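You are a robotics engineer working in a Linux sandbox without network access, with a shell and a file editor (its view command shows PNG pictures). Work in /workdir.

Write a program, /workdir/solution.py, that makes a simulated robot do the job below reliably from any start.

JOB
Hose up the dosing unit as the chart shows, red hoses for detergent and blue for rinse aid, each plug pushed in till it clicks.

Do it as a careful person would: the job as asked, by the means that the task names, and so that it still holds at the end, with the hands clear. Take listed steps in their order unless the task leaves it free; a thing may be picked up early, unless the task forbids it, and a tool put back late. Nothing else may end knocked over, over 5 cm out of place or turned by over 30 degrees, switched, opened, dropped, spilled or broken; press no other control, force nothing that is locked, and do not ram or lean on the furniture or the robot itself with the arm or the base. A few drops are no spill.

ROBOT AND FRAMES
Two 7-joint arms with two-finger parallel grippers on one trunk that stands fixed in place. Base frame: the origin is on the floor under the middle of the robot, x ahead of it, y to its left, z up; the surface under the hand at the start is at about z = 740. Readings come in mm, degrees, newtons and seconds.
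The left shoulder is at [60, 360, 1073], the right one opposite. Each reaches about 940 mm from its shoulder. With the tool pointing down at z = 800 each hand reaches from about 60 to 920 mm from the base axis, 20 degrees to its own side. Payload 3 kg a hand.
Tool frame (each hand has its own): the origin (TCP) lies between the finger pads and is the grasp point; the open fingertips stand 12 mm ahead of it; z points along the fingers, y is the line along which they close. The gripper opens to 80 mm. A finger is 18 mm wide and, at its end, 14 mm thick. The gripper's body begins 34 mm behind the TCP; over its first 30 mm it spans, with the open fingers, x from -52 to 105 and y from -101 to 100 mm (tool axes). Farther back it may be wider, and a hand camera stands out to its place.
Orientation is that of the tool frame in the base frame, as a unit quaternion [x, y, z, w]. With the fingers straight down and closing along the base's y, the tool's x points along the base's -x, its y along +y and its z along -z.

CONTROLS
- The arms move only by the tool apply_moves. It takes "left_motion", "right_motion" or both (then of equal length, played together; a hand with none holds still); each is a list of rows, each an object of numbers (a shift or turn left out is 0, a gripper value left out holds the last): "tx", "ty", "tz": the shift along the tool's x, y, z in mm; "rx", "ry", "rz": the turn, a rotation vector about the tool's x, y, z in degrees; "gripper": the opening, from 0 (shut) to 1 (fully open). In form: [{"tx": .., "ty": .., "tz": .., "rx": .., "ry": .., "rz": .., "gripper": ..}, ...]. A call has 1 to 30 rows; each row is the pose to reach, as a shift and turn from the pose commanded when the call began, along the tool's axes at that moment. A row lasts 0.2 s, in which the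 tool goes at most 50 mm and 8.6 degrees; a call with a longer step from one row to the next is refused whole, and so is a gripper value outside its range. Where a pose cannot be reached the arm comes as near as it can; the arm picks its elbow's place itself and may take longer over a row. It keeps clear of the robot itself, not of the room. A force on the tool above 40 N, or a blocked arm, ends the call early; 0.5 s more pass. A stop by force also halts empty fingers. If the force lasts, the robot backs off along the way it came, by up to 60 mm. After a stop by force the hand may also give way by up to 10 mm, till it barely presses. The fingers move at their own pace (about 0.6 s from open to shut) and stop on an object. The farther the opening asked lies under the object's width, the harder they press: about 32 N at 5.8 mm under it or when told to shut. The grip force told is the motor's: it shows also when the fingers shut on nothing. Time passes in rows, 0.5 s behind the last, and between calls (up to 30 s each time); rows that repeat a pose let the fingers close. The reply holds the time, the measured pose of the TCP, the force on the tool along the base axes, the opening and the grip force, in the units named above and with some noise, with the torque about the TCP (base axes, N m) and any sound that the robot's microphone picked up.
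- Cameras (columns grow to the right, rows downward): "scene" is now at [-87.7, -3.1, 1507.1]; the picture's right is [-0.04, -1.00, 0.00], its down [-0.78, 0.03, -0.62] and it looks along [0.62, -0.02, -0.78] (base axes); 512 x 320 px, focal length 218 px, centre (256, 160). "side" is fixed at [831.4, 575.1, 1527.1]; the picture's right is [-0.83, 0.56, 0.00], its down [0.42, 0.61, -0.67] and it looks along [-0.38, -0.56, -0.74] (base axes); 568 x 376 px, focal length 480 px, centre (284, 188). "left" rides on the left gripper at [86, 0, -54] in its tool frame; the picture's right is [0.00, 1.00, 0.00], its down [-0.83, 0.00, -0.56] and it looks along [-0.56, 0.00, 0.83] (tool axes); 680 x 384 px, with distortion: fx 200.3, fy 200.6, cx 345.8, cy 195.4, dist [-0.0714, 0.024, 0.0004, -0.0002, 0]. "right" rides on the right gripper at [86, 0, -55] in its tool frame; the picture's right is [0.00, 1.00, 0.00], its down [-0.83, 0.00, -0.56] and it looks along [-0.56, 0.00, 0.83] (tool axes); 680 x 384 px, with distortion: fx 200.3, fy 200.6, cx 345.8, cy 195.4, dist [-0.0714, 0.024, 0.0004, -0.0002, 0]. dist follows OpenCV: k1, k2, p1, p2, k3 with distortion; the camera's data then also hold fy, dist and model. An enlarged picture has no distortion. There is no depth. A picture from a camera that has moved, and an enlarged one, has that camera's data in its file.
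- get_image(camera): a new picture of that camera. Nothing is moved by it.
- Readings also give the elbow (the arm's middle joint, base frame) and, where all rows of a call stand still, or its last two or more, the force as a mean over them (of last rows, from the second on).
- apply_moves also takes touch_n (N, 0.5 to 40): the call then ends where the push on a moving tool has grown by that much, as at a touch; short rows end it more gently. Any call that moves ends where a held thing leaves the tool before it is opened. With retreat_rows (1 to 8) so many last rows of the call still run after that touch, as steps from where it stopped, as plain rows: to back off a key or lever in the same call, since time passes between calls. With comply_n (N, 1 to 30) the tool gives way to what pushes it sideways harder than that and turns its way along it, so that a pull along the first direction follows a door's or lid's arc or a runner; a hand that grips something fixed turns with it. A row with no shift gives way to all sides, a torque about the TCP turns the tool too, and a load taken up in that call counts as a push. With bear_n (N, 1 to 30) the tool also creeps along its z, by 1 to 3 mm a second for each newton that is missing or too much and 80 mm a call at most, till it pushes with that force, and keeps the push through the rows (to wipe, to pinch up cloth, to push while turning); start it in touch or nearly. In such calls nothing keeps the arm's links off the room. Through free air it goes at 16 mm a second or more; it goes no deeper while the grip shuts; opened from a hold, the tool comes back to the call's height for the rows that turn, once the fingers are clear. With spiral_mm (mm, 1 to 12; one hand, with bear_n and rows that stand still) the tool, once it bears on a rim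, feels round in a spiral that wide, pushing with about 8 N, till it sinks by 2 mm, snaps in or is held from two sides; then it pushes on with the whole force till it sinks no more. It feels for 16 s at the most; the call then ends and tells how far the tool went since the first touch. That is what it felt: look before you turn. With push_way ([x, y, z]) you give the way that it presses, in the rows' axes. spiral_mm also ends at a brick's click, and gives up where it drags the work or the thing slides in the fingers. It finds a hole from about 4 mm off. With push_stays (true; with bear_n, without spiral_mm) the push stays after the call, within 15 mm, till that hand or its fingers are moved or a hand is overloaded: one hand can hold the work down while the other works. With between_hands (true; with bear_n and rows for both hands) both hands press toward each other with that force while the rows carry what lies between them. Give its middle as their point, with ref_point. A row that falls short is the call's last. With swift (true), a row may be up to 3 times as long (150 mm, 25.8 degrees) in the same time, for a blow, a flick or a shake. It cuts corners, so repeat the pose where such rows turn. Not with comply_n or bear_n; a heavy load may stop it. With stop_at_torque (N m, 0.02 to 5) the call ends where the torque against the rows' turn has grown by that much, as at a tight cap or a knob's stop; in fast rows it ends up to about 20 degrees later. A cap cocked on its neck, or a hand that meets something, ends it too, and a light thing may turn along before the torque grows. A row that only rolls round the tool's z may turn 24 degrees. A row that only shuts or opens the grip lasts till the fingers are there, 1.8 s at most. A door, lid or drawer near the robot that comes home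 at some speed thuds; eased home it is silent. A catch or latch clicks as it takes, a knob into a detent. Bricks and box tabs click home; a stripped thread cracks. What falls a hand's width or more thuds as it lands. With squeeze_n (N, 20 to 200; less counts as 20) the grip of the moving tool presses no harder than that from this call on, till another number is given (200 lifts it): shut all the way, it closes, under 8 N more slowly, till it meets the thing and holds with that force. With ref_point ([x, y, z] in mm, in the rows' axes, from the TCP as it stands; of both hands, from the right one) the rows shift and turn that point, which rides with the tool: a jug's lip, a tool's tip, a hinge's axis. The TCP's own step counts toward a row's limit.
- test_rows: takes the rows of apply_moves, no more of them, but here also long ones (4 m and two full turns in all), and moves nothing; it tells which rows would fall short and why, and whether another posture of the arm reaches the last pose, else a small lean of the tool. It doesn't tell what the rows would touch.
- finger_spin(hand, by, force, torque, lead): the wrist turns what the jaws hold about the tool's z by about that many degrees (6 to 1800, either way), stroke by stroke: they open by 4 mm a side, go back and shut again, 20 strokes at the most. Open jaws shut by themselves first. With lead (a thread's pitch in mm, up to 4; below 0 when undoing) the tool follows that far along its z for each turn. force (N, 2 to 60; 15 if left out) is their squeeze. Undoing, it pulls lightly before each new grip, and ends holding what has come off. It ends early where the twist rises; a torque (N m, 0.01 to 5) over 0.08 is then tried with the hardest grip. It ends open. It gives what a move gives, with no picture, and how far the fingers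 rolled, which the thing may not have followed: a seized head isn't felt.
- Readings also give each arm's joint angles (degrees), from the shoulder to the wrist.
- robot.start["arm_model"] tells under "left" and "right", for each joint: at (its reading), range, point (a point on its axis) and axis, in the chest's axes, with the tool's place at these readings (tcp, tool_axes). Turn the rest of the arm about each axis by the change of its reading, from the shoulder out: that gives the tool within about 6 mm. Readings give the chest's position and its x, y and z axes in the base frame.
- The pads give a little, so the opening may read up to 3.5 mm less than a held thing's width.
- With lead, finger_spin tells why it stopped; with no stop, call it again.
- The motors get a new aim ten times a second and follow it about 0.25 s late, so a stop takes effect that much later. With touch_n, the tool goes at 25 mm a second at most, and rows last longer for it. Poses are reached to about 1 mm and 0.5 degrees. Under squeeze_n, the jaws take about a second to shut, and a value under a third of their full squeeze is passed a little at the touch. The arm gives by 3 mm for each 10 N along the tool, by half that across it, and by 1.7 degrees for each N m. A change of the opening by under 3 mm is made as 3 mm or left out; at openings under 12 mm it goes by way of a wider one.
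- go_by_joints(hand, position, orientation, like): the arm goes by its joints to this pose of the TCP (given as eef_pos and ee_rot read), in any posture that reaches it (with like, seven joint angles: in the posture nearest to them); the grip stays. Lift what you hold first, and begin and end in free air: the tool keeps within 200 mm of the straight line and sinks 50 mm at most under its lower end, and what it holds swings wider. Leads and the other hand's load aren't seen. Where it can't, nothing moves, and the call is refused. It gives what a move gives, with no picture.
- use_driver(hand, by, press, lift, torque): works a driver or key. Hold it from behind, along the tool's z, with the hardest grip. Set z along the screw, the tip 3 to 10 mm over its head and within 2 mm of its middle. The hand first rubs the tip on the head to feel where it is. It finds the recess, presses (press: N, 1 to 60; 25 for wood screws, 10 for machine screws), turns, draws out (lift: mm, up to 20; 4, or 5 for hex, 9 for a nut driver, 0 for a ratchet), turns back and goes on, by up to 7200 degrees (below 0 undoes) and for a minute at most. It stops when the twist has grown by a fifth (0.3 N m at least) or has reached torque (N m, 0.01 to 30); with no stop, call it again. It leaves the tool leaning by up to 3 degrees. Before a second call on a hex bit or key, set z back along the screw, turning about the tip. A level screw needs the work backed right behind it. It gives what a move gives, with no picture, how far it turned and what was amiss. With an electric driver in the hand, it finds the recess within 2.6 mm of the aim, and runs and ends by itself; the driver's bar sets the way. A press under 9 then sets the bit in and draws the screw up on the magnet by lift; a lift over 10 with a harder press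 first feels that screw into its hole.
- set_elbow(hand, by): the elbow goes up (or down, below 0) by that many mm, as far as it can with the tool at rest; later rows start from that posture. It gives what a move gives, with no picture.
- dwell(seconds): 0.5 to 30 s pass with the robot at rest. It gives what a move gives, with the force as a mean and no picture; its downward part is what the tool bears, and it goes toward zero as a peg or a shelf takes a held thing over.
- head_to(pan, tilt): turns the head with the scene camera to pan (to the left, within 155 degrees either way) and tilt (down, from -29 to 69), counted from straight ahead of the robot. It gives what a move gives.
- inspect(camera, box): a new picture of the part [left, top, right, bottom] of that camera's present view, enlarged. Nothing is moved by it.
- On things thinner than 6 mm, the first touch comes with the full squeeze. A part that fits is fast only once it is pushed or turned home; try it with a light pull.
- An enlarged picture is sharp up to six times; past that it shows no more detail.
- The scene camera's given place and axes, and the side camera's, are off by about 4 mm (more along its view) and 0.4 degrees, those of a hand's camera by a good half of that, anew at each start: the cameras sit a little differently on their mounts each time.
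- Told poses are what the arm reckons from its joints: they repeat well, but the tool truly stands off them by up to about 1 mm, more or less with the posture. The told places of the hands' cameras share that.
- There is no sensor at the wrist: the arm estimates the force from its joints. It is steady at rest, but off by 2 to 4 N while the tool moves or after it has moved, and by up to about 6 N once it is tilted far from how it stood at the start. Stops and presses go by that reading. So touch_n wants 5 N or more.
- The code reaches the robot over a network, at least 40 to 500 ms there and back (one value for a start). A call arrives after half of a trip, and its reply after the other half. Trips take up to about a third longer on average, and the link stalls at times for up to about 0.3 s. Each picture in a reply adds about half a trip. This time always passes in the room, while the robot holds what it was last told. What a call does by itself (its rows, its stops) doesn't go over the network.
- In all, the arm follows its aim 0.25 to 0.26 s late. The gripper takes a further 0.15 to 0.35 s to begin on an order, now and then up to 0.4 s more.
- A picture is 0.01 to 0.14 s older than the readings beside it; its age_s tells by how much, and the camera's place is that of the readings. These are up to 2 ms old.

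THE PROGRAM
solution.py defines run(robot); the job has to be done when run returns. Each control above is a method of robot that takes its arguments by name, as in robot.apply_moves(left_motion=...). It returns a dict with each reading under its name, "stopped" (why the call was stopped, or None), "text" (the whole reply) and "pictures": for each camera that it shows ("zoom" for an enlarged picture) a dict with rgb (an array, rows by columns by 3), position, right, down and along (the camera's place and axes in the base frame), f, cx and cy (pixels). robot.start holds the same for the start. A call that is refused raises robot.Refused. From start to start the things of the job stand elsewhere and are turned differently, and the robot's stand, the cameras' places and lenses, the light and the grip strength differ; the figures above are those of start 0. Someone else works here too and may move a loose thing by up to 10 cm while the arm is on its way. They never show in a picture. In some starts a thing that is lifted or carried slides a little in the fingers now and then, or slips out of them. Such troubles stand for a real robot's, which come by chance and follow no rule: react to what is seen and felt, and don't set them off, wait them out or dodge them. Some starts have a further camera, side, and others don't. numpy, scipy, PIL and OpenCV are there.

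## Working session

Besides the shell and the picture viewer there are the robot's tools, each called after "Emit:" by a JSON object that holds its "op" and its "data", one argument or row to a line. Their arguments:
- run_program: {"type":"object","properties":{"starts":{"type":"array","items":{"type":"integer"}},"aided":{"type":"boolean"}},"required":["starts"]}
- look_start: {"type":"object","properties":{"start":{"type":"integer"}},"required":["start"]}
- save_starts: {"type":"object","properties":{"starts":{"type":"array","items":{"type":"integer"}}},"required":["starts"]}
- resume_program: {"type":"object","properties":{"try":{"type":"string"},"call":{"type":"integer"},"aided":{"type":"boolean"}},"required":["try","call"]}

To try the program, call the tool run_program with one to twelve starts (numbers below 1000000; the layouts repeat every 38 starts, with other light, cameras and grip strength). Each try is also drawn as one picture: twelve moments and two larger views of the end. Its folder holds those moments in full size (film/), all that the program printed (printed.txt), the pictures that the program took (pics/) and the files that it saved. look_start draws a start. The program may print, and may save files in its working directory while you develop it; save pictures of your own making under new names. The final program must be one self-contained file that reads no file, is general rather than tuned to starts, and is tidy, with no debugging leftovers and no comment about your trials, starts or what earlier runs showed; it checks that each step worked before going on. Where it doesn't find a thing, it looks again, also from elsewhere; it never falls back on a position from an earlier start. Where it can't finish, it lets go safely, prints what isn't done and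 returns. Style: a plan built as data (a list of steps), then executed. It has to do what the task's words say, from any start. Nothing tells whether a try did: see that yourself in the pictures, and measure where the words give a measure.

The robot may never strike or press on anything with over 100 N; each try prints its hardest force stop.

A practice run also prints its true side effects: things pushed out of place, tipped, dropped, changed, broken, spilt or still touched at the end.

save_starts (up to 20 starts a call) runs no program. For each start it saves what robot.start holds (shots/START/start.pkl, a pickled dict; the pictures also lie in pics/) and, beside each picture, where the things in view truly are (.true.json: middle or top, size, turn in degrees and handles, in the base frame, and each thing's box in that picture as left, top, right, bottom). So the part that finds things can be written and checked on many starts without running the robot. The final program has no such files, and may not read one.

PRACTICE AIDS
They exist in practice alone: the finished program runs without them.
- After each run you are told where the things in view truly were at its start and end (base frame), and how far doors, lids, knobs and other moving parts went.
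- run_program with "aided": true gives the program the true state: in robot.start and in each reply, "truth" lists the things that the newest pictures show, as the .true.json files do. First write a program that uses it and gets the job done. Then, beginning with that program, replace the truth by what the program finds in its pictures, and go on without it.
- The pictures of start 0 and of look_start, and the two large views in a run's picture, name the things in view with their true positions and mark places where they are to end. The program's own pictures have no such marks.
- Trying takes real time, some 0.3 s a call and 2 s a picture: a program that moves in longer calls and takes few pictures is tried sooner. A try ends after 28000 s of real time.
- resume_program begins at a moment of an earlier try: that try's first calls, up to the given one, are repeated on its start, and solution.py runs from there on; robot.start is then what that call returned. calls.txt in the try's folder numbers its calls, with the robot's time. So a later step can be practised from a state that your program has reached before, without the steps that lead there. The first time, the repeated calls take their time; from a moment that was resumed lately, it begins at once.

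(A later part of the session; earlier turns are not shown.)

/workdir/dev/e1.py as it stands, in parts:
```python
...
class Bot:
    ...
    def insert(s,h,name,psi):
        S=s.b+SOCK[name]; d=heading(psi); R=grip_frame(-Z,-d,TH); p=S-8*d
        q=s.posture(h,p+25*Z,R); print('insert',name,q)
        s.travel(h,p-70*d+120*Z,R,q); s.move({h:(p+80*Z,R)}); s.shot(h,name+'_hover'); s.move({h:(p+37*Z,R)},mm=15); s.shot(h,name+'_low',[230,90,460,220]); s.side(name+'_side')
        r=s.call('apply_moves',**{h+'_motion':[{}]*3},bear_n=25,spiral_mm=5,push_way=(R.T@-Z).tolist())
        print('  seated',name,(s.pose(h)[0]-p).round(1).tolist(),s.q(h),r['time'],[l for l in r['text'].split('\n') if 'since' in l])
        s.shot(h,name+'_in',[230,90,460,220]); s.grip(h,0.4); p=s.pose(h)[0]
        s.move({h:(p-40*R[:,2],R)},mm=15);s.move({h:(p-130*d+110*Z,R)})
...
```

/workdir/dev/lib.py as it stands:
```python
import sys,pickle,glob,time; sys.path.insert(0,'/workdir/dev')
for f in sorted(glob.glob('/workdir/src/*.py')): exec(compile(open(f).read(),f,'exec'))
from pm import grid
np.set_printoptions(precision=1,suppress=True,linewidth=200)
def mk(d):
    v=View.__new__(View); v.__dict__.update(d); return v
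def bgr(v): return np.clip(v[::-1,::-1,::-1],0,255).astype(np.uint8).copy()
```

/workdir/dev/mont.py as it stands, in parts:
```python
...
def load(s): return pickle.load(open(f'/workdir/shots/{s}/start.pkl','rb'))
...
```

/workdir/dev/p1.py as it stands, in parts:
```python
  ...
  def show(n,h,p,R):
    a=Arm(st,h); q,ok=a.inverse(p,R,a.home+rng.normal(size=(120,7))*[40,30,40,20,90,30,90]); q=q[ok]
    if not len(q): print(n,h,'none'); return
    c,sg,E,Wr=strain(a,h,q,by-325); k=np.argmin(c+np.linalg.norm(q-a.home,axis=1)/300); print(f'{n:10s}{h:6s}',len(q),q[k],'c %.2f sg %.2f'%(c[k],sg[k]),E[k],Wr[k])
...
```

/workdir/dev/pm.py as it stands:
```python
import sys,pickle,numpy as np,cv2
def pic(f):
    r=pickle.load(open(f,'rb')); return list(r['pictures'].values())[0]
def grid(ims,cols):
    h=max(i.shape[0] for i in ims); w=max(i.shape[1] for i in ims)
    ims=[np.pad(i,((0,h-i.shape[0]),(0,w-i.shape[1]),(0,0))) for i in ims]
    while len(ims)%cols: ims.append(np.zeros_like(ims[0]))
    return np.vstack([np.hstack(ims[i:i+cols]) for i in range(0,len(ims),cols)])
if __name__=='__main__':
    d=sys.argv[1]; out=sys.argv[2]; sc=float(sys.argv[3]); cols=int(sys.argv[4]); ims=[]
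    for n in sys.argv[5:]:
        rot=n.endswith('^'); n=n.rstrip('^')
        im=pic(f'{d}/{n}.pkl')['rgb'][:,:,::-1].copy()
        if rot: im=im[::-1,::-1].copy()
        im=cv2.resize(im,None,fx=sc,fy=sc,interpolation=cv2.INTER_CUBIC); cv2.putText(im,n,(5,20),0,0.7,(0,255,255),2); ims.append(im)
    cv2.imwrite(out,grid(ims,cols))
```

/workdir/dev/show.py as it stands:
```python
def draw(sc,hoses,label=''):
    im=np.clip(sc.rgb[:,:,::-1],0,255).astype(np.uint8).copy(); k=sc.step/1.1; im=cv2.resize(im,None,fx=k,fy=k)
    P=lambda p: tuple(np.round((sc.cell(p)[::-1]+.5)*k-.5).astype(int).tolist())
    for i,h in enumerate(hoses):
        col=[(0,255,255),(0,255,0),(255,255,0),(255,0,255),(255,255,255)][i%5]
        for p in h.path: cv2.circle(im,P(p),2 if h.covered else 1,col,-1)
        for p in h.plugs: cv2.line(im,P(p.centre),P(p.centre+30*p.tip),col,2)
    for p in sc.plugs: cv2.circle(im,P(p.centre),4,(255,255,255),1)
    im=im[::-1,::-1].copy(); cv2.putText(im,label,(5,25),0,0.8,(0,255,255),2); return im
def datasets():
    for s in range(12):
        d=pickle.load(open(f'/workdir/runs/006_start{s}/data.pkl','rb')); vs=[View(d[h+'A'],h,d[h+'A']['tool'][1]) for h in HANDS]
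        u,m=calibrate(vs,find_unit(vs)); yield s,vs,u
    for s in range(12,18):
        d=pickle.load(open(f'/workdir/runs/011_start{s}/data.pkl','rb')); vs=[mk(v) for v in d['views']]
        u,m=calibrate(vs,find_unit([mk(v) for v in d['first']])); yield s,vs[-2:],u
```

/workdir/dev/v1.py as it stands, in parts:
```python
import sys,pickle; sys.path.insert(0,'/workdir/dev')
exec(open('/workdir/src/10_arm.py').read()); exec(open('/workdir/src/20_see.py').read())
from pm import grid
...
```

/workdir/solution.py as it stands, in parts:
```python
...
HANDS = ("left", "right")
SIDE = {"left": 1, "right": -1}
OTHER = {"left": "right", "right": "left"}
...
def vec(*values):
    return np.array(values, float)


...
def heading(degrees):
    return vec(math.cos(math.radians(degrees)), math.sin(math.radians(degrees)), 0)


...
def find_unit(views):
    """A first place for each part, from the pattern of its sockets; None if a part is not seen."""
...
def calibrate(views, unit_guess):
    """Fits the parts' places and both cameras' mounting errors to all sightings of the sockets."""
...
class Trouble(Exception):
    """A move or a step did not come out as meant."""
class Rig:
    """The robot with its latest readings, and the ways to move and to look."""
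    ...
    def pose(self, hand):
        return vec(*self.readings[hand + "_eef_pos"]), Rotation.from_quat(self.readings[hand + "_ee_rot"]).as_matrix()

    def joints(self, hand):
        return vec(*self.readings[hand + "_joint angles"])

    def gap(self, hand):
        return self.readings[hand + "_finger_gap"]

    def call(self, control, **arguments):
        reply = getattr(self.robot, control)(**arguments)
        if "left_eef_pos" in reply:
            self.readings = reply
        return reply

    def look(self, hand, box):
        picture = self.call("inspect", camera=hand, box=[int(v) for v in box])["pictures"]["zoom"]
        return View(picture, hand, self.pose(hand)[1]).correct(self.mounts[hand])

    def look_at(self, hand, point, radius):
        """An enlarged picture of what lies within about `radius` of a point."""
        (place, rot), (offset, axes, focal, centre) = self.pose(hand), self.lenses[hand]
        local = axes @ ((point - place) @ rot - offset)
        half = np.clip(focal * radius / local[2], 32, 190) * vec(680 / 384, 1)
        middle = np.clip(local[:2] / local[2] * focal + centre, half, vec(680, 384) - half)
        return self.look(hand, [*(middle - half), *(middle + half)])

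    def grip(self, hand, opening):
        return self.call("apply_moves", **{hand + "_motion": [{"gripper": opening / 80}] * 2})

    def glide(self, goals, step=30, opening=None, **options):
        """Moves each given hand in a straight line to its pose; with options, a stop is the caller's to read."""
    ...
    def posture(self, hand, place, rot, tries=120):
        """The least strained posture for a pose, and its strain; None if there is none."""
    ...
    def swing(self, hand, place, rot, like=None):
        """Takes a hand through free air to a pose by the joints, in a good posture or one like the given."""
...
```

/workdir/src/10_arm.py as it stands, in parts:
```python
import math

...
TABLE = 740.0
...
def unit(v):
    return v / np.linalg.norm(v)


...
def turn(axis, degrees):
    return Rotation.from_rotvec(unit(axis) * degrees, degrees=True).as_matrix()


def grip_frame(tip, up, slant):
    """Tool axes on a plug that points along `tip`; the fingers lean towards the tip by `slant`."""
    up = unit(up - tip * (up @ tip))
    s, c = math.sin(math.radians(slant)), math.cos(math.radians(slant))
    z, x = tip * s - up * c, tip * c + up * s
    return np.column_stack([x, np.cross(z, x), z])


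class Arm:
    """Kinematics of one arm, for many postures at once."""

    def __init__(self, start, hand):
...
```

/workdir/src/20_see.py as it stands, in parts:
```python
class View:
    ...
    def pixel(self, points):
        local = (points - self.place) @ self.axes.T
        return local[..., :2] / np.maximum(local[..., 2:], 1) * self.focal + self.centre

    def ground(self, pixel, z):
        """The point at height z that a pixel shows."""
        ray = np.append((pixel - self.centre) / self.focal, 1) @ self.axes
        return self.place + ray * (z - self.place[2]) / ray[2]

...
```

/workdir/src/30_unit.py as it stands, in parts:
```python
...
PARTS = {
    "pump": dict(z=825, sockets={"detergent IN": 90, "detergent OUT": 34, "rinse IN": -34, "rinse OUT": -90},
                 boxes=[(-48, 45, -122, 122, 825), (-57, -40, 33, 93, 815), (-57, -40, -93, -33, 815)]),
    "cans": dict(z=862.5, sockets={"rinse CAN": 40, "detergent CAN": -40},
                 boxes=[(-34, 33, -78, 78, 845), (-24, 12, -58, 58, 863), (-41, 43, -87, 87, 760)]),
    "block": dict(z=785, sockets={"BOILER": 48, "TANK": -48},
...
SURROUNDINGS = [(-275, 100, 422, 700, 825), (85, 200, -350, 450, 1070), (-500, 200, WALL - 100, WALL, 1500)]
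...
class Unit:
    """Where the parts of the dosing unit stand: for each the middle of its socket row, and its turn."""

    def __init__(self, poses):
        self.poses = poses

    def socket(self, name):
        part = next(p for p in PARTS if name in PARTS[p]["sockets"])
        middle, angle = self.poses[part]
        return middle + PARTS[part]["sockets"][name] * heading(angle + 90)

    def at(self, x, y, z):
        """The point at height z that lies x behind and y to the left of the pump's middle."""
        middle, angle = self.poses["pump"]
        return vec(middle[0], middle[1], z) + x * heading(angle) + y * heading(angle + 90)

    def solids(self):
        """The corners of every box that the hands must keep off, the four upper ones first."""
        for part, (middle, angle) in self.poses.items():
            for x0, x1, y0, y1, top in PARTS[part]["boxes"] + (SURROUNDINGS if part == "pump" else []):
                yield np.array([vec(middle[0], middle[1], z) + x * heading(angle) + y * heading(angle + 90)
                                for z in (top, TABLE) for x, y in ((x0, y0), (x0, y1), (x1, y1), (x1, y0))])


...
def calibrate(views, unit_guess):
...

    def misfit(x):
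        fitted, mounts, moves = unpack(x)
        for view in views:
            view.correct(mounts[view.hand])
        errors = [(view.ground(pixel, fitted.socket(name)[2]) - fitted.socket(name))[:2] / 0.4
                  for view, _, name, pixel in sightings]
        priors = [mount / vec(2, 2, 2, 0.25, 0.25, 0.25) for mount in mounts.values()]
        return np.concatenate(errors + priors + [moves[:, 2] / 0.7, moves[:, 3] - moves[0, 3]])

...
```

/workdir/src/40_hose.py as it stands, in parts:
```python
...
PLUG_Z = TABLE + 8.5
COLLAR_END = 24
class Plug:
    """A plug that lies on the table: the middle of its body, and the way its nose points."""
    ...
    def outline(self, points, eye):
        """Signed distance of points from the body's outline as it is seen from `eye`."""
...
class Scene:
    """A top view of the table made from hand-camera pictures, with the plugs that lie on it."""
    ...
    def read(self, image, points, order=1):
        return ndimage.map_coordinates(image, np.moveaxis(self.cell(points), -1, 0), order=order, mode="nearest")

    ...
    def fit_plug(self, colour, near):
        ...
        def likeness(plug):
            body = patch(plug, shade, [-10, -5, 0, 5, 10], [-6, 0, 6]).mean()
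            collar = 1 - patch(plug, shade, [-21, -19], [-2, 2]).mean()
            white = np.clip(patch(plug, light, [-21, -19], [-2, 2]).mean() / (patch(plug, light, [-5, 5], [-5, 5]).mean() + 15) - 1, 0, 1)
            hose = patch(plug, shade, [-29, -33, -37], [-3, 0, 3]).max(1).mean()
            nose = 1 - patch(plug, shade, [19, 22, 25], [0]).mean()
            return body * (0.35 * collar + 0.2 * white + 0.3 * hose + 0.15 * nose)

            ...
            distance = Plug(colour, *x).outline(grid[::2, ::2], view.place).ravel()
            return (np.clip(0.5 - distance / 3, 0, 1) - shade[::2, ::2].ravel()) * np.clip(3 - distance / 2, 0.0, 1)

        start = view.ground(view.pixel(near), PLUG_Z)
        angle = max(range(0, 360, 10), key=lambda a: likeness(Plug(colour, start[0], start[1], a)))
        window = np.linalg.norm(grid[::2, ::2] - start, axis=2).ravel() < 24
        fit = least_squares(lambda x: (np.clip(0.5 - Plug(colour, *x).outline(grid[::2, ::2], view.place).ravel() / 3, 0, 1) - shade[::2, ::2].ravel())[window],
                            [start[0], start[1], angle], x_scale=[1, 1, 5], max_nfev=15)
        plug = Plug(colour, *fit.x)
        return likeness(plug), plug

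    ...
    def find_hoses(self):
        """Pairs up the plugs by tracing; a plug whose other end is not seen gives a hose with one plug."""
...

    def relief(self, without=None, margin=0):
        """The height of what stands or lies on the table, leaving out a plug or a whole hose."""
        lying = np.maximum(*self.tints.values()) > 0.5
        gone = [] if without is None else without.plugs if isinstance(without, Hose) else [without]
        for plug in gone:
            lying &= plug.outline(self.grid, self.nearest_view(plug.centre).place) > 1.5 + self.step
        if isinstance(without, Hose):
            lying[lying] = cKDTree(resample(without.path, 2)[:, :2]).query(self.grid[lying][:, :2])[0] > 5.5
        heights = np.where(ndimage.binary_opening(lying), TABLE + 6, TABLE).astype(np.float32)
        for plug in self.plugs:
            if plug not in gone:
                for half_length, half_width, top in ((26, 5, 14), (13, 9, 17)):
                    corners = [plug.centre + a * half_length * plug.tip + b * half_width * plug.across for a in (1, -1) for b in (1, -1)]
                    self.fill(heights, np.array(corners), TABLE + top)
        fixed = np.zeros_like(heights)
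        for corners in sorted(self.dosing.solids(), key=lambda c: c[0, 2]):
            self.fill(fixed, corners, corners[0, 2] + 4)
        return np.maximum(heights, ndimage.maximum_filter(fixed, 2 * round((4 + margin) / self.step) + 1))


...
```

View /workdir/view/a.png

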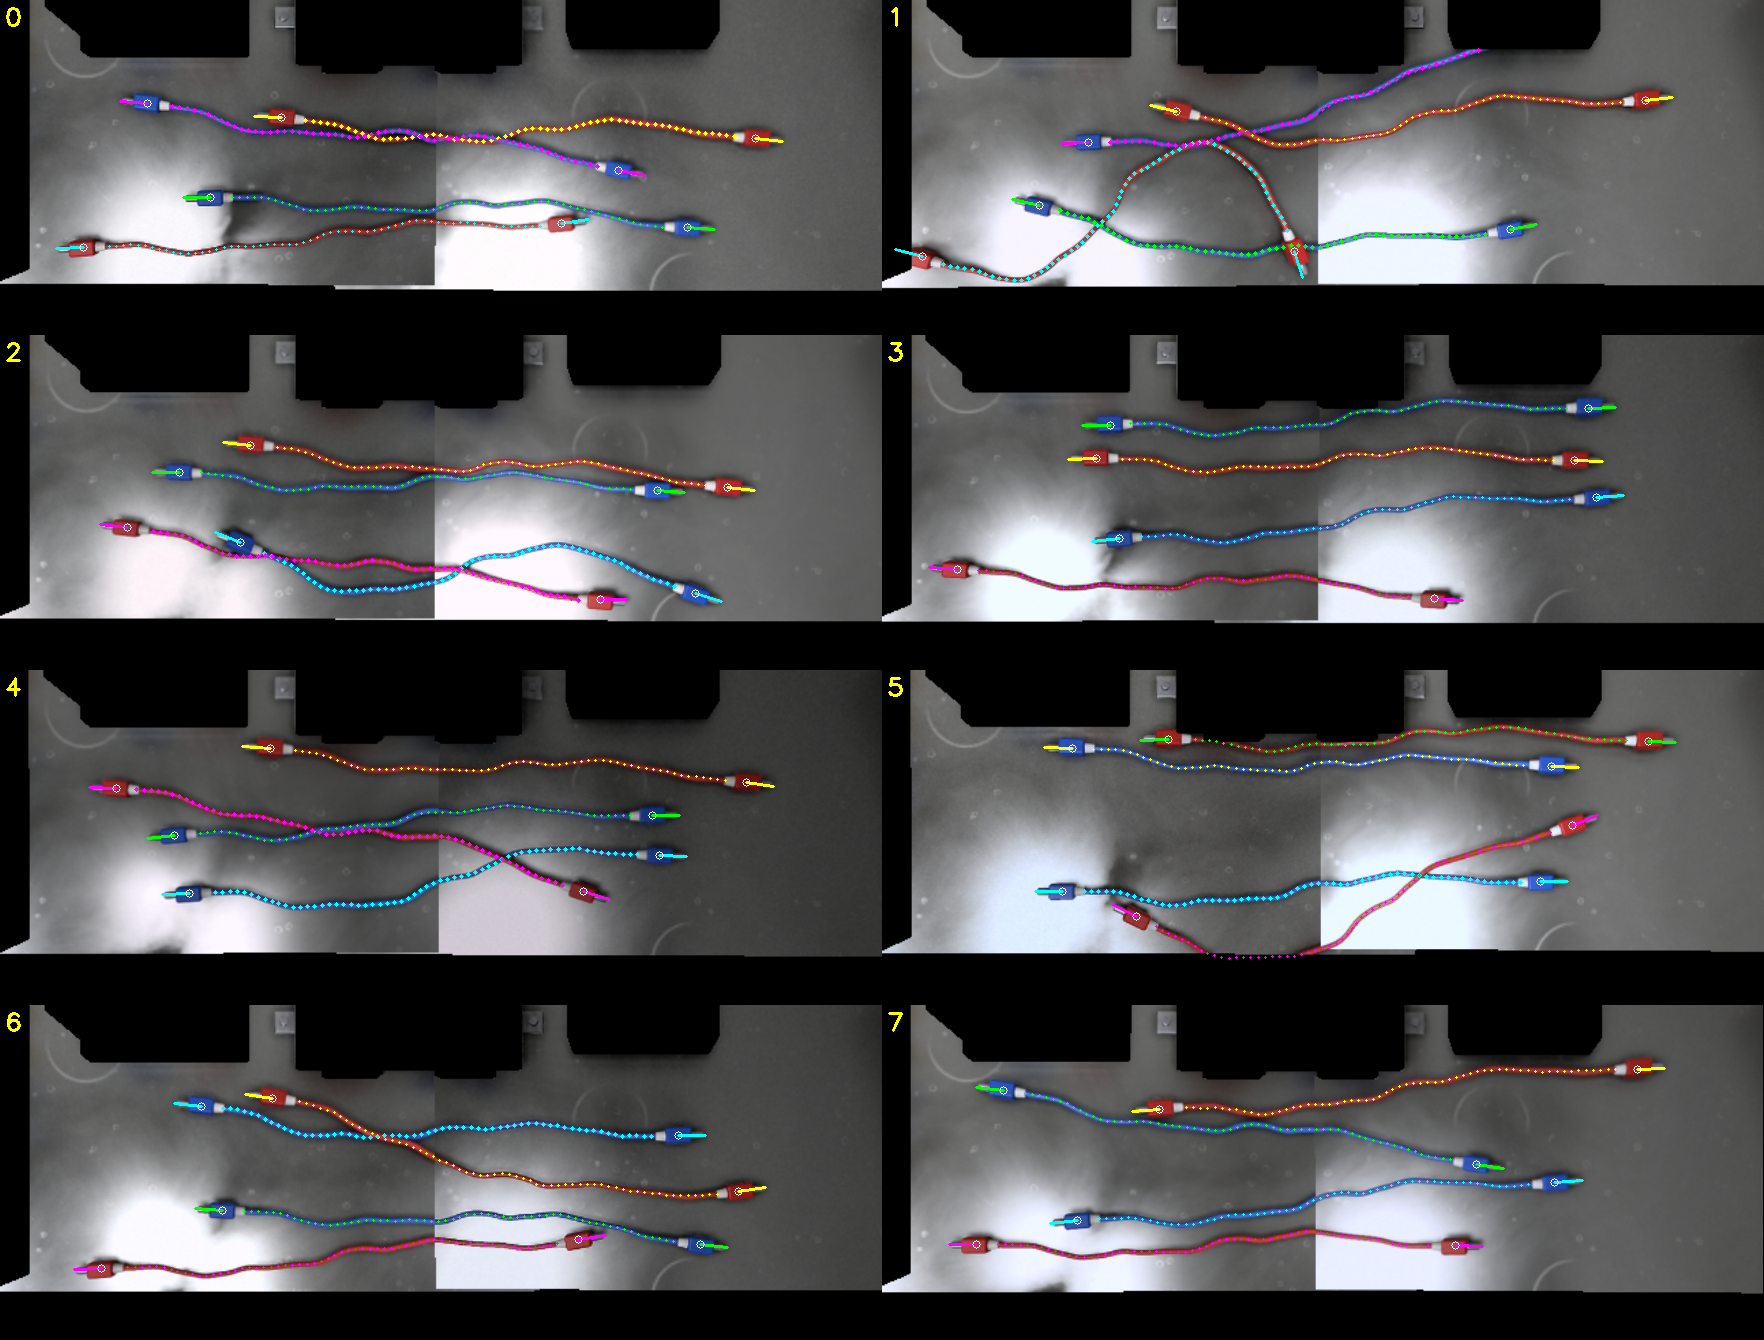

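```bash
cd /workdir && python - <<'E'
import re
s=open('src/40_hose.py').read()
a=s.index("        def misfit(x):\n            distance = Plug"); b=s.index("        plug = Plug(colour, *fit.x)")
s=s[:a]+'''        def misfit(x):
            return np.clip(0.5 - Plug(colour, *x).outline(grid[window], view.place) / 3, 0, 1) - shade[window]

        start = view.ground(view.pixel(near), PLUG_Z)
        window = np.linalg.norm(grid - start, axis=2) < 24
        angle = max(range(0, 360, 10), key=lambda a: likeness(Plug(colour, start[0], start[1], a)))
        fit = least_squares(misfit, [start[0], start[1], angle], x_scale=[1, 1, 5], max_nfev=15)
'''+s[b:]
s=s.replace('''    def relief(self, without=None, margin=0):''','''    def relief(self, without=None):''').replace("2 * round((4 + margin) / self.step) + 1","2 * round(4 / self.step) + 1")
open('src/40_hose.py','w').write(s)
s=open('src/30_unit.py').read()
s=s.replace('''    """Where the parts of the dosing unit stand: for each the middle of its socket row, and its turn."""

    def __init__(self, poses):
        self.poses = poses
''','''    """Where the parts of the dosing unit stand (the middle of each socket row, its turn), and which sockets are plugged."""

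    def __init__(self, poses):
        self.poses, self.plugged = poses, set()
''')
s=s.replace('''        for part, (middle, angle) in self.poses.items():
            for x0, x1, y0, y1, top in PARTS[part]["boxes"] + (SURROUNDINGS if part == "pump" else []):
''','''        for part, (middle, angle) in self.poses.items():
            plugs = [(-12, 12, y - 12, y + 12, middle[2] + 90) for name, y in PARTS[part]["sockets"].items() if name in self.plugged]
            for x0, x1, y0, y1, top in PARTS[part]["boxes"] + plugs + (SURROUNDINGS if part == "pump" else []):
''')
open('src/30_unit.py','w').write(s)
s=open('src/10_arm.py').read()
s=s.replace('''    return np.column_stack([x, np.cross(z, x), z])

''','''    return np.column_stack([x, np.cross(z, x), z])


DOWN = grip_frame(-X, Z, 0)

''')
open('src/10_arm.py','w').write(s)
E
cat > src/45_grasp.py <<'E'
# The mounting grasp: the fingers lean along the plug, so that the hand stays in front of the unit when the nose
# points down. The TCP lies behind the plug's middle and above its axis.
SLANT, BEHIND, ABOVE = 43, 10, 8
PLUG_WIDTH, HOSE_WIDTH = 17, 6


def box_points(low, high, spacing):
    points = np.stack(np.meshgrid(*[np.linspace(a, b, math.ceil((b - a) / spacing) + 1) for a, b in zip(low, high)]), -1).reshape(-1, 3)
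    return points[((points == low) | (points == high)).any(1)]


HAND_POINTS = np.vstack([box_points(*box, 9) for box in (
    ((-20, -95, -46), (20, 95, -37)), ((-25, -101, -104), (25, 101, -46)), ((-52, -14, -82), (-28, 14, -41)),
    ((72, -14, -82), (108, 14, -45)), ((-55, -55, -210), (55, 55, -104)), ((-11, -48, -37), (11, 48, -22)))])


class Grasp:
    """A way to take a plug, or a hose, that lies at `target`; `tip` points to the end of the hose."""

    def __init__(self, colour, target, tip, width, slant=0, roll=0, facing=1, behind=0, rise=0):
        self.colour, self.width, self.style = colour, width, (slant, roll, facing, behind, rise)
        self.target, self.tip, self.opening = target, tip, width + 12
        self.rot = turn(tip, roll) @ grip_frame(facing * tip, Z, facing * slant)
        self.fingers = box_points((-9, -self.opening / 2 - 14, -10), (9, self.opening / 2 + 14, 12), 2) @ self.rot.T
        height = TABLE + rise + (1.6 if width == PLUG_WIDTH else 0.6) - self.fingers[:, 2].min()
        self.place = target - behind * tip + (height - target[2]) * (turn(tip, roll) @ Z) / math.cos(math.radians(roll))

    def moved(self, target, tip):
        return Grasp(self.colour, target, tip, self.width, *self.style)

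    def fits(self, scene, relief):
        """Whether the hand and the fingers can come down without touching anything else."""
        body, fingers = HAND_POINTS @ self.rot.T + self.place, self.fingers + self.place
        return all((points[:, 2] > scene.read(relief, points, order=0)).all() for points in (fingers, body))


def mounting_grasp(plug):
    return Grasp(plug.colour, plug.centre, plug.tip, PLUG_WIDTH, SLANT, behind=BEHIND)


def carrying_grasps(scene, hose):
    """Every free way to take a hose by one end, as (cost, grasp, length of hose beyond the grasp)."""
    relief = scene.relief(hose)
    for index, plug in enumerate(hose.plugs):
        for slant, roll, facing, rise in itertools.product((0, 20, -20), (0, 12, -12), (1, -1), (0, 6)):
            grasp = Grasp(plug.colour, plug.centre, plug.tip, PLUG_WIDTH, slant, roll, facing, rise=rise)
            if grasp.place[2] < PLUG_Z + 15 and grasp.fits(scene, relief):
                yield abs(slant) / 20 + abs(roll) / 6 + (facing < 0) + rise / 3, grasp, 0
        path = hose.path[::-1] if index else hose.path
        for i in range(3, min(len(path) - 2, 31)):
            for slant, facing in itertools.product((0, 20, -20), (1, -1)):
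                grasp = Grasp(plug.colour, path[i], unit(path[i - 2] - path[i + 2]), HOSE_WIDTH, slant, 0, facing)
                if grasp.fits(scene, relief):
                    yield 3 + i / 2 + abs(slant) / 20 + (facing < 0), grasp, COLLAR_END + 8 * i


E
sed -i 's/^import math$/import itertools\nimport math/' src/10_arm.py
cat > dev/v3.py <<'E'
exec(open('dev/lib.py').read())
for s,vs,po in pickle.load(open('dev/D.pkl','rb')):
    vs=[mk(v) for v in vs]; u=Unit(po); sc=Scene(vs,u,u.at(-345,-600,0),u.at(20,450,0),1.5); H=sc.find_hoses(); t=time.time(); line=[]
    for h in sorted(H,key=lambda h:h.path[:,0].mean()):
        T=''.join('T' if mounting_grasp(p).fits(sc,sc.relief(p)) else '-' for p in sorted(h.plugs,key=lambda p:-p.centre[1]))
        g=sorted(carrying_grasps(sc,h),key=lambda g:g[0]); best=[]
        for side in (1,-1):
            k=[x for x in g if x[1].tip[1]*side>0]
            best.append('%.0f@%d'%(k[0][0],k[0][2]) if k else '---')
        line.append(f"{h.colour[0]}{'c' if h.covered else ' '}{T:2s} {'/'.join(best):13s}")
    print('%2d'%s,' '.join(line),'%.1f'%(time.time()-t))
E
python dev/v3.py
```

```text
 0 r T- 1@0/2@0       b TT 0@0/0@0       bc-T ---/0@0       rc-- ---/0@0       0.7
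 1 bcTT 0@0/0@0       rcT- 6@48/2@0      r -- ---/0@0       bc-  2@0/---       0.6
 2 bcTT 2@0/0@0       rcTT 1@0/0@0       b -- 2@0/2@0       r -- ---/0@0       0.6
 3 r TT 2@0/0@0       b TT 0@0/0@0       r -- 4@48/0@0      b -- ---/---       0.7
 4 bcTT 0@0/0@0       rc-T ---/0@0       b TT 0@0/0@0       r -- ---/0@0       0.7
 5 r -T 2@0/0@0       bcTT 0@0/0@0       b -- ---/3@0       r -- ---/0@0       0.7
 6 r T- 1@0/2@0       b TT 0@0/0@0       r -T 16@224/0@0    bc-- ---/0@0       0.7
 7 r TT 1@0/0@0       b TT 0@0/0@0       b -- ---/2@0       r -- ---/0@0       0.7
 8 r TT 0@0/0@0       b TT 0@0/0@0       b -- ---/0@0       r -- ---/0@0       0.7
 9 r TT 0@0/0@0       b TT 0@0/0@0       b -  7@72/---      r -- ---/0@0       0.6
10 r -- 1@0/2@0       b -- 2@0/0@0       bc-- 3@0/---       r -- ---/2@0       0.7
11 b -T 2@0/0@0       r TT 1@0/0@0       r -- ---/0@0       b -- ---/---       0.7
12 r TT 0@0/0@0       b TT 1@0/0@0       b TT 0@0/0@0       r -- ---/---       0.7
13 r TT 0@0/0@0       bcT- 6@48/---      r -T ---/0@0       b -T 18@264/0@0    0.7
14 r TT 1@0/0@0       b TT 0@0/0@0       b -- 3@0/2@0       r -- ---/0@0       0.7
15 r TT 1@0/2@0       b -T 2@0/0@0       b T- 0@0/2@0       r -- 10@128/2@0    0.7
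16 r TT 0@0/0@0       b TT 0@0/0@0       bc-- 9@104/0@0     rc-- ---/0@0       0.7
17 r TT 1@0/0@0       b TT 0@0/0@0       bc-- 1@0/---       r -- ---/0@0       0.7
```

```bash
cd /workdir && cat > src/60_job.py <<'E'
# Each step joins two sockets with a hose. An end is (hand, socket, the way the hand faces in degrees from straight
# ahead); the outer socket comes first. Of each colour the short hose goes in before the long one.
PLAN = [
    dict(colour="red", ends=[("left", "detergent CAN", -35), ("right", "detergent IN", -10)]),
    dict(colour="blue", ends=[("right", "BOILER", 25), ("left", "rinse OUT", 5)]),
    dict(colour="blue", ends=[("left", "rinse CAN", -38), ("right", "rinse IN", -10)]),
    dict(colour="red", ends=[("right", "TANK", 35), ("left", "detergent OUT", 5)]),
]
TABLE_BOX = [134, 8, 557, 247]
SEATED = 12.7
SPAN = HOSE_LENGTH + 45


def upright(hand):
    return grip_frame(SIDE[hand] * Y, Z, 0)


class Job:
    """Works through the plan, looking at the table anew before each hose."""

    def __init__(self, robot):
        self.rig, self.dosing, self.held = Rig(robot), None, {}

    def table_poses(self, place_of, yaw):
        rot = turn(Z, yaw) @ turn(Y, 15 - abs(yaw) / 4) @ DOWN
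        return {hand: (place_of(205 * SIDE[hand] - 25 - 1.6 * yaw), rot) for hand in HANDS}

    def locate_unit(self):
        """Finds the dosing unit, then measures it and the cameras' mounts from three sides."""
        rig = self.rig
        for ahead, left in ((500, -15), (420, -15), (560, 60), (500, -80)):
            rig.glide(self.table_poses(lambda y: vec(ahead, left + y, 1080), 0))
            guess = find_unit([rig.look(hand, TABLE_BOX) for hand in HANDS])
            if guess is None:
                continue
            views = []
            for yaw in (-50, 50, 0):
                rig.glide(self.table_poses(lambda y: guess.at(-90, y, 1080), yaw))
                views += [rig.look_at(hand, guess.poses[part][0], 120)
                          for hand, part in (("left", "cans"), ("left", "pump"), ("right", "pump"), ("right", "block"))]
            if fit := calibrate(views, guess):
                self.dosing, rig.mounts = fit
                rig.wall = self.dosing.at(0, WALL, 0)[1]
                return
        raise Trouble("the dosing unit was not found")

    def survey(self, yaw=0):
        poses = self.table_poses(lambda y: self.dosing.at(-90, y, 1080), yaw)
        for hand in HANDS:
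            self.rig.swing(hand, *poses[hand])
        views = [self.rig.look(hand, TABLE_BOX) for hand in HANDS]
        return Scene(views, self.dosing, self.dosing.at(-345, -600, 0), self.dosing.at(20, 450, 0), 1.5)

    def park(self, hand):
        self.rig.swing(hand, self.dosing.at(-170, 20 + 340 * SIDE[hand], 1080), turn(Z, -45 * SIDE[hand]) @ DOWN)

    def look_closely(self, hand, grasp):
        """The grasp, corrected by a picture from close above."""
        view = self.rig.look_at(hand, grasp.target, 60)
        scene = Scene([view], self.dosing, grasp.target - 60, grasp.target + 60, 0.7)
        if grasp.width == PLUG_WIDTH:
            for plug in scene.plugs:
                if plug.colour == grasp.colour and np.linalg.norm(plug.centre - grasp.target) < 15 and plug.tip @ grasp.tip > 0.9:
                    return grasp.moved(plug.centre, plug.tip)
        else:
            points = scene.grid[scene.tints[grasp.colour] > 0.5]
            points = points[np.linalg.norm(points - grasp.target, axis=1) < 12]
            if len(points) > 80:
                return grasp.moved(points.mean(0), grasp.tip)
        raise Trouble("the hose no longer lies where it was seen")

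    def take(self, hand, grasp):
        rig = self.rig
        rig.swing(hand, grasp.place + 170 * Z, grasp.rot)
        rig.glide({hand: (grasp.place + 70 * Z, grasp.rot)})
        grasp = self.look_closely(hand, grasp)
        rig.glide({hand: (grasp.place + 70 * Z, grasp.rot)}, opening=grasp.opening)
        rig.glide({hand: (grasp.place + 20 * Z, grasp.rot)}, step=20)
        rig.glide({hand: (grasp.place - 4 * Z, grasp.rot)}, step=3, touch_n=7)
        if rig.pose(hand)[0][2] > grasp.place[2] + 2:
            raise Trouble("a finger came down on something")
        rig.glide({hand: (grasp.place, grasp.rot)})
        rig.grip(hand, 0)
        if not grasp.width - 4 < rig.gap(hand) < grasp.width + 1.5:
            raise Trouble("the fingers did not shut on the hose as they should")
        self.held[hand] = grasp

    def let_go(self, hand, way, opening):
        """Opens the fingers a little, draws the hand back and opens them fully."""
        self.held.pop(hand, None)
        self.rig.grip(hand, opening)
        place, rot = self.rig.pose(hand)
        self.rig.glide({hand: (place + way, rot)}, step=20)
        self.rig.grip(hand, 80)

    def free_lane(self, scene, hose):
        """Two spots in front of the unit, a hose's length apart, as far as may be from all else."""
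        room = np.minimum(ndimage.distance_transform_edt(scene.relief(hose) <= TABLE) * scene.step, 50)
        lanes = []
        for left, right, middle in itertools.product(range(-270, -179, 10), range(-270, -179, 10), range(-100, 61, 20)):
            ends = {"left": self.dosing.at(left, middle + SPAN / 2, PLUG_Z), "right": self.dosing.at(right, middle - SPAN / 2, PLUG_Z)}
            clear = scene.read(room, np.array([end + along * Y for end in ends.values() for along in (-30, 0, 30)])).min()
            lanes.append((clear - (abs(left + 215) + abs(right + 215)) / 8 - abs(middle + 20) / 20, ends))
        return max(lanes, key=lambda lane: lane[0])[1]

    def lay_out(self, hand, lane, beyond):
        """Lifts the held end till the hose hangs free, and lays the hose down straight along a lane."""
        rig, grasp = self.rig, self.held[hand]
        way = unit(lane[hand] - lane[OTHER[hand]])
        end = grasp.moved(lane[hand] - beyond * way, way)
        length = SPAN - beyond
        place, rot = rig.pose(hand)
        rig.glide({hand: (place + 50 * Z, rot)}, step=20)
        rig.glide({hand: (end.place - 0.25 * length * way + 0.45 * length * Z, end.rot)})
        rig.glide({hand: (end.place - 0.95 * length * way + (length + 10) * Z, end.rot)})
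        rig.call("dwell", seconds=2)
        rig.glide({hand: (end.place - 0.35 * length * way + 0.45 * length * Z, end.rot)})
        rig.glide({hand: (end.place + 30 * Z, end.rot)})
        rig.glide({hand: (end.place + 1 * Z, end.rot)}, step=5, touch_n=7)
        self.let_go(hand, 150 * Z, grasp.opening)

    def plug_in(self, hand, name, facing):
        """Pushes the held plug into a socket till it clicks, and lets go of it."""
        rig, way = self.rig, heading(facing + self.dosing.poses["pump"][1])
        rot = grip_frame(-Z, -way, SLANT)
        seat = self.dosing.socket(name) - ABOVE * way + (SEATED + BEHIND) * Z
        rig.swing(hand, seat - 70 * way + 100 * Z, rot, rig.posture(hand, seat, rot)[0])
        rig.glide({hand: (seat + 50 * Z, rot)})
        rig.glide({hand: (seat + 19 * Z, rot)}, step=15)
        reply = rig.call("apply_moves", **{hand + "_motion": [{}] * 3}, bear_n=30, spiral_mm=5, push_way=(rot.T @ -Z).tolist())
        if "snap" not in reply["text"]:
            raise Trouble(f"the plug did not click into {name}")
        self.dosing.plugged.add(name)
        self.let_go(hand, -40 * rot[:, 2], 25)
        self.park(hand)

    def connect(self, step, hose):
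        """Takes a hose by both plugs and pushes them into the step's sockets."""
        rig = self.rig
        for hand, plug in zip(HANDS, sorted(hose.plugs, key=lambda plug: -plug.centre[1])):
            self.take(hand, mounting_grasp(plug))
        rig.glide({hand: (rig.pose(hand)[0] + vec(0, -15 * SIDE[hand], 70), rig.pose(hand)[1]) for hand in HANDS})
        first, socket, _ = step["ends"][0]
        middle = self.dosing.at(-190, 0, 980) * (1, 0, 1) + (self.dosing.socket(socket)[1] - 90 * SIDE[first]) * Y
        rig.glide({hand: (middle + 170 * SIDE[hand] * Y, upright(hand)) for hand in HANDS})
        for end in step["ends"]:
            self.plug_in(*end)

    def is_ready(self, scene, hose):
        if hose.covered or len(hose.plugs) < 2:
            return False
        left, right = sorted(hose.plugs, key=lambda plug: -plug.centre[1])
        return (left.centre[1] - right.centre[1] > 485 and min(left.tip[1], -right.tip[1]) > 0.8
                and all(mounting_grasp(plug).fits(scene, scene.relief(plug)) for plug in hose.plugs))

    def advance(self, steps):
        """Does the most useful next thing: connects a hose, or lays one ready for that."""
        scene = self.survey()
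        first = {step["colour"]: step for step in reversed(steps)}
        hoses = [hose for hose in scene.find_hoses() if hose.colour in first]
        hoses.sort(key=lambda hose: steps.index(first[hose.colour]))
        for hose in hoses:
            if self.is_ready(scene, hose):
                return self.connect(first[hose.colour], hose)
        ways = [(cost + 10 * hose.covered + (hose.path[:, 0].mean() - scene.grid[0, 0, 0]) / 30, hose, grasp, beyond)
                for hose in hoses for cost, grasp, beyond in carrying_grasps(scene, hose)]
        if not ways:
            raise Trouble("no hose can be taken")
        _, hose, grasp, beyond = min(ways, key=lambda way: way[0])
        hand = "left" if grasp.tip[1] > 0 else "right"
        self.park(OTHER[hand])
        self.take(hand, grasp)
        self.lay_out(hand, self.free_lane(scene, hose), beyond)

    def open_steps(self):
        return [step for step in PLAN if any(name not in self.dosing.plugged for _, name, _ in step["ends"])]


def run(robot):
    job = Job(robot)
    job.locate_unit()
    for _ in range(10):
        if job.open_steps():
            job.advance(job.open_steps())
    job.survey()
E
cat > dev/hook.py <<'E'


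# ---- dev instrumentation
import pickle, traceback
np.set_printoptions(precision=1,suppress=True,linewidth=200)
_log=open('log.txt','w'); _n=[0]; _calls=[0]
def LOG(*a): print(*a,file=_log,flush=True)
def _save(name,rgb,flip=False):
    _n[0]+=1; im=np.clip(rgb[:,:,::-1],0,255).astype(np.uint8)
    cv2.imwrite('d%02d_%s.jpg'%(_n[0],name.replace(' ','_')),im[::-1,::-1] if flip else im)
_call=Rig.call
def _logged(s,control,**k):
    _calls[0]+=1
    try: r=_call(s,control,**k)
    except s.robot.Refused as e: LOG('  #%d REFUSED'%_calls[0],control,str(e)[:200]); raise
    if control in('inspect','get_image'): return r
    hs=[h for h in HANDS if h+'_motion' in k or k.get('hand')==h]
    LOG('  #%d %.0fs'%(_calls[0],r['time']),control[:5],*['%s %s q%s g%.1f F%s'%(h[0],s.pose(h)[0],s.joints(h).astype(int),s.gap(h),vec(*r[h+'_force']).astype(int)) for h in hs],[x for x in k if x in('touch_n','bear_n')] or '',(r['stopped'] or '')[:110],*[l for l in r['text'].split('\n') if 'heard' in l or 'since' in l or 'short' in l])
    return r
Rig.call=_logged
def _wrap(cls,name,before=None,after=None):
    f=getattr(cls,name)
    def g(s,*a,**k):
        LOG(name,*[x if isinstance(x,(str,int,float)) else (x.target,x.tip,x.width,x.style) if isinstance(x,Grasp) else x if isinstance(x,dict) else '' for x in a])
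        if before: before(s,*a)
        r=f(s,*a,**k)
        if after: after(s,r,*a)
        return r
    setattr(cls,name,g)
def _side(s,name):
    if 'side' in s.rig.robot.start['pictures']:
        c=s.rig.robot.start['pictures']['side']; Q=(s.dosing.at(-90,0,850)-c['position']); u=c['cx']+c['f']*(Q@c['right'])/(Q@c['along']); v=c['cy']+c['f']*(Q@c['down'])/(Q@c['along'])
        l=int(np.clip(u-200,0,568-400)); t=int(np.clip(v-135,0,376-265))
        _save(name,s.rig.call('inspect',camera='side',box=[l,t,l+400,t+265])['pictures']['zoom']['rgb'])
    else: _save(name,s.rig.call('inspect',camera='scene',box=[130,50,400,219])['pictures']['zoom']['rgb'])
def _surveyed(s,sc,*a):
    H=sc.find_hoses(); _n[0]+=1; cv2.imwrite('d%02d_top.jpg'%_n[0],draw(sc,H))
    pickle.dump(([dict(v.__dict__,rgb=np.clip(v.rgb,0,255).astype(np.uint8)) for v in sc.views],s.dosing.poses,s.dosing.plugged),open('s%02d.pkl'%_n[0],'wb'))
    LOG('   hoses',[(h.colour,int(h.covered),[(p.centre-s.dosing.at(0,0,0))[:2].round().tolist()+[round(p.angle)] for p in h.plugs]) for h in H])
_wrap(Job,'survey',after=_surveyed)
_wrap(Job,'locate_unit',after=lambda s,r:LOG({k:(v[0],round(v[1],2)) for k,v in s.dosing.poses.items()},s.rig.mounts))
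_wrap(Job,'look_closely',after=lambda s,r,h,g:LOG('   corrected',r.target-g.target,r.tip))
for _k in('take','lay_out','plug_in','connect','let_go','park'): _wrap(Job,_k)
_run=run
def run(robot):
    try: _run(robot)
    except Exception as e:
        LOG(traceback.format_exc()); print('EXC',repr(e)[:150])
E
cat > dev/x1.py <<'E'
_g=Rig.glide
def _gl(s,goals,*a,**k):
    r=_g(s,goals,*a,**k)
    j=_J[0]
    if j is not None and j.held and not k and not a:
        import inspect as _i
        who=_i.stack()[1].function
        if who=='lay_out': _side(j,'lay')
        if who in('plug_in','connect'):
            for h in goals:
                p=s.call('inspect',camera=h,box=[265,195,425,335])['pictures']['zoom']; _save(who+h,p['rgb']); pickle.dump((p,s.pose(h),s.mounts[h],j.held[h].colour),open('h%02d.pkl'%_n[0],'wb'))
    return r
Rig.glide=_gl
_J=[None]
_wrap(Job,'advance',before=lambda s,*a:_J.__setitem__(0,s))
E
cat > mk.sh <<'E'
#!/bin/bash
cd /workdir; python - <<'P'
import glob
print(end='',file=open('solution.py','w'))
open('solution.py','w').write('\n\n\n'.join(open(f).read().strip('\n') for f in sorted(glob.glob('src/*.py')))+'\n')
P
if [ "$1" != final ]; then sed -n '1,9p' dev/show.py | sed '/^def datasets/,$d' > /tmp/show.py; (echo; cat /tmp/show.py dev/hook.py "$@") >> solution.py; fi
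python -m py_compile solution.py
E
chmod +x mk.sh; ./mk.sh dev/x1.py; cat /tmp/show.py | tail -3
```

```text
        for p in h.plugs: cv2.line(im,P(p.centre),P(p.centre+30*p.tip),col,2)
    for p in sc.plugs: cv2.circle(im,P(p.centre),4,(255,255,255),1)
    im=im[::-1,::-1].copy(); cv2.putText(im,label,(5,25),0,0.8,(0,255,255),2); return im
```

Emit:
{"op": "run_program", "data": {
  "starts": [8,14]
}}

```text
start 8: the program ran to its end; ended at 423 s after 322 calls; force stops 0; side effects: none; picture: runs/012_start8/film.png
truly, at the start (base frame, mm): red hose middle [400.0, -29.0, 744.0]; red hose plug middle [407.0, 234.0, 748.0], turned -63.0 degrees; red hose plug middle [393.0, -293.0, 748.0], turned -81.0 degrees; blue hose middle [458.0, -178.0, 744.0]; blue hose plug middle [443.0, 85.0, 748.0], turned -59.0 degrees; blue hose plug middle [472.0, -441.0, 748.0], turned -76.0 degrees; red hose middle [586.0, -186.0, 744.0]; red hose plug middle [568.0, 77.0, 748.0], turned -80.0 degrees; red hose plug middle [613.0, -449.0, 748.0], turned -75.0 degrees; blue hose middle [559.0, -98.0, 744.0]; blue hose plug middle [557.0, 166.0, 748.0], turned -59.0 degrees; blue hose plug middle [561.0, -361.0, 748.0], turned -71.0 degrees; blanking plug middle [658.0, -285.0, 798.0], turned 90.0 degrees; hose chart middle [833.0, -110.0, 903.0], turned -82.0 degrees; stacking post middle [478.0, 430.0, 785.0], turned 90.0 degrees; stacking post middle [478.0, 488.0, 785.0], turned 90.0 degrees
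truly, at the end (base frame, mm): red hose middle [673.0, 94.0, 983.0]; red hose plug middle [650.0, 195.0, 875.0], turned 144.0 degrees; red hose plug middle [648.0, 60.0, 838.0], turned -10.0 degrees; blue hose middle [691.0, -208.0, 941.0]; blue hose plug middle [648.0, -120.0, 838.0], turned -175.0 degrees; blue hose plug middle [658.0, -237.0, 798.0], turned 25.0 degrees; red hose middle [669.0, -178.0, 926.0]; red hose plug middle [648.0, 4.0, 838.0], turned -175.0 degrees; red hose plug middle [658.0, -333.0, 798.0], turned 35.0 degrees; blue hose middle [651.0, 97.0, 962.0]; blue hose plug middle [650.0, 275.0, 875.0], turned 52.0 degrees; blue hose plug middle [648.0, -64.0, 838.0], turned -10.0 degrees; blanking plug middle [659.0, -285.0, 798.0], turned 90.0 degrees; hose chart middle [833.0, -110.0, 903.0], turned -82.0 degrees; stacking post middle [478.0, 430.0, 785.0], turned 90.0 degrees

start 14: the program ran to its end; ended at 270 s after 159 calls; force stops 0; side effects: du hose b is still touched; picture: runs/012_start14/film.png
truly, at the start (base frame, mm): red hose middle [318.0, 98.0, 744.0]; red hose plug middle [320.0, 362.0, 748.0], turned -62.0 degrees; red hose plug middle [315.0, -165.0, 748.0], turned -80.0 degrees; blue hose middle [359.0, -8.0, 744.0]; blue hose plug middle [360.0, 256.0, 748.0], turned -62.0 degrees; blue hose plug middle [358.0, -271.0, 748.0], turned -79.0 degrees; red hose middle [447.0, -51.0, 744.0]; red hose plug middle [474.0, 211.0, 748.0], turned -68.0 degrees; red hose plug middle [421.0, -314.0, 748.0], turned -85.0 degrees; blue hose middle [417.0, 68.0, 744.0]; blue hose plug middle [409.0, 332.0, 748.0], turned -60.0 degrees; blue hose plug middle [424.0, -195.0, 748.0], turned -77.0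 degrees; blanking plug middle [558.0, -235.0, 798.0], turned 90.0 degrees; stacking post middle [378.0, 480.0, 785.0], turned 90.0 degrees; stacking post middle [378.0, 538.0, 785.0], turned 90.0 degrees; cross divider middle [535.0, 567.0, 771.0], turned -90.0 degrees
truly, at the end (base frame, mm): red hose middle [559.0, 144.0, 986.0]; red hose plug middle [550.0, 245.0, 875.0], turned 144.0 degrees; red hose plug middle [547.0, 110.0, 838.0], turned -10.0 degrees; blue hose middle [590.0, -158.0, 942.0]; blue hose plug middle [548.0, -70.0, 838.0], turned -175.0 degrees; blue hose plug middle [558.0, -187.0, 798.0], turned 25.0 degrees; red hose middle [350.0, 266.0, 1038.0]; red hose plug middle [374.0, 262.0, 774.0], turned 80.0 degrees; red hose plug middle [328.0, 201.0, 1258.0], turned -67.0 degrees; blue hose middle [403.0, 66.0, 744.0]; blue hose plug middle [401.0, 324.0, 748.0], turned -99.0 degrees; blue hose plug middle [424.0, -195.0, 748.0], turned -95.0 degrees; stacking post middle [378.0, 480.0, 785.0], turned 90.0 degrees; stacking post middle [378.0, 538.0, 785.0], turned 90.0 degrees; orange marker peg middle [320.0, 509.0, 767.0], turned 90.0 degrees; stacking post middle [378.0, 596.0, 785.0], turned 90.0 degrees
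EXC Trouble('an arm fell short of its pose')
```

```bash
cd /workdir && cat > dev/mj.py <<'E'
import sys,glob,cv2; sys.path.insert(0,'/workdir/dev'); from pm import grid
d,w,cols=sys.argv[1],int(sys.argv[2]),int(sys.argv[3]); fs=sorted(f for p in sys.argv[4:] for f in glob.glob(f'/workdir/runs/{d}/{p}')); ims=[]
for f in fs:
    im=cv2.imread(f); im=cv2.resize(im,(w,im.shape[0]*w//im.shape[1]),interpolation=cv2.INTER_AREA); cv2.putText(im,f.split('/')[-2][4:]+' '+f.split('/')[-1][:-4] if '*' in d else f.split('/')[-1][:-4],(4,16),0,0.5,(0,255,255),1); ims.append(im)
cv2.imwrite('/workdir/view/a.png',grid(ims,cols)); print(len(ims))
E
python dev/mj.py 012_start8 500 3 '*top.jpg' '*lay.jpg'; tail -22 runs/012_start14/log.txt | cut -c1-220; grep -E "snap|since" runs/012_start8/log.txt | cut -c1-330
```

```text
15
  File "solution.py", line 884, in run
    try: _run(robot)
         ~~~~^^^^^^^
  File "solution.py", line 827, in run
    job.advance(job.open_steps())
    ~~~~~~~~~~~^^^^^^^^^^^^^^^^^^
  File "solution.py", line 864, in g
    r=f(s,*a,**k)
  File "solution.py", line 816, in advance
    self.lay_out(hand, self.free_lane(scene, hose), beyond)
    ~~~~~~~~~~~~^^^^^^^^^^^^^^^^^^^^^^^^^^^^^^^^^^^^^^^^^^^
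  File "solution.py", line 864, in g
    r=f(s,*a,**k)
  File "solution.py", line 758, in lay_out
    rig.glide({hand: (end.place - 0.95 * length * way + (length + 10) * Z, end.rot)})
    ~~~~~~~~~^^^^^^^^^^^^^^^^^^^^^^^^^^^^^^^^^^^^^^^^^^^^^^^^^^^^^^^^^^^^^^^^^^^^^^^^
  File "solution.py", line 889, in _gl
    r=_g(s,goals,*a,**k)
  File "solution.py", line 580, in glide
    raise Trouble("an arm fell short of its pose")
<run_path>.Trouble: an arm fell short of its pose

  #58 56s apply l [642.9 200.9 886.5] q[  31   21  -15  124  126   21 -136] g16.2 F[ 2 -2  0] ['bear_n'] stopped in row 3 (left hand): it sank and bears again, or is held from two sides; the commanded pose is now th the left tool went since the first touch: [-0.7, 0.2, -9.4] heard: snap
  #72 79s apply r [638.9  61.2 849. ] q[ 81  54 -49 105 -29  10  94] g16.2 F[0 1 1] ['bear_n'] stopped in row 3 (right hand): it sank and bears again, or is held from two sides; the commanded pose is now t the right tool went since the first touch: [-0.6, 0.0, -9.0] heard: snap
  #116 135s apply r [ 649.6 -240.8  808.9] q[  46   36  -33  122  144   30 -136] g16.2 F[-3  2  0] ['bear_n'] stopped in row 3 (right hand): it sank and bears again, or is held from two sides; the commanded pose is now t the right tool went since the first touch: [-0.7, -0.5, -9.9] heard: snap
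  #131 158s apply l [ 639.3 -120.7  849.1] q[ 72  52 -37  95 -44  16 100] g16.2 F[-1  0  1] ['bear_n'] stopped in row 3 (left hand): it sank and bears again, or is held from two sides; the commanded pose is now th the left tool went since the first touch: [-0.5, 0.2, -8.9] heard: snap
  #208 262s apply l [643.5 280.7 885.7] q[  29   20  -23  128  113   30 -132] g16.2 F[ 1  0 -1] ['bear_n'] stopped in row 3 (left hand): it sank and bears again, or is held from two sides; the commanded pose is now th the left tool went since the first touch: [-0.5, 0.1, -9.7] heard: snap
  #221 282s apply r [639.3 -62.9 849.7] q[ 85  55 -56 124   0  -8  66] g16.2 F[-4  1  0] ['bear_n'] stopped in row 3 (right hand): it sank and bears again, or is held from two sides; the commanded pose is now t the right tool went since the first touch: [-0.6, 0.1, -9.6] heard: snap
  #297 387s apply r [ 650.4 -337.7  809.3] q[  17   30  -17  124  121   36 -143] g16.2 F[0 3 1] ['bear_n'] stopped in row 3 (right hand): it sank and bears again, or is held from two sides; the commanded pose is now t the right tool went since the first touch: [-0.3, -0.9, -9.6] heard: snap
  #310 408s apply l [640.1   3.6 849.7] q[ 84  55 -55 117 -18  -6  80] g16.2 F[3 0 0] ['bear_n'] stopped in row 3 (left hand): it sank and bears again, or is held from two sides; the commanded pose is now th the left tool went since the first touch: [-0.5, 0.2, -9.1] heard: snap
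```

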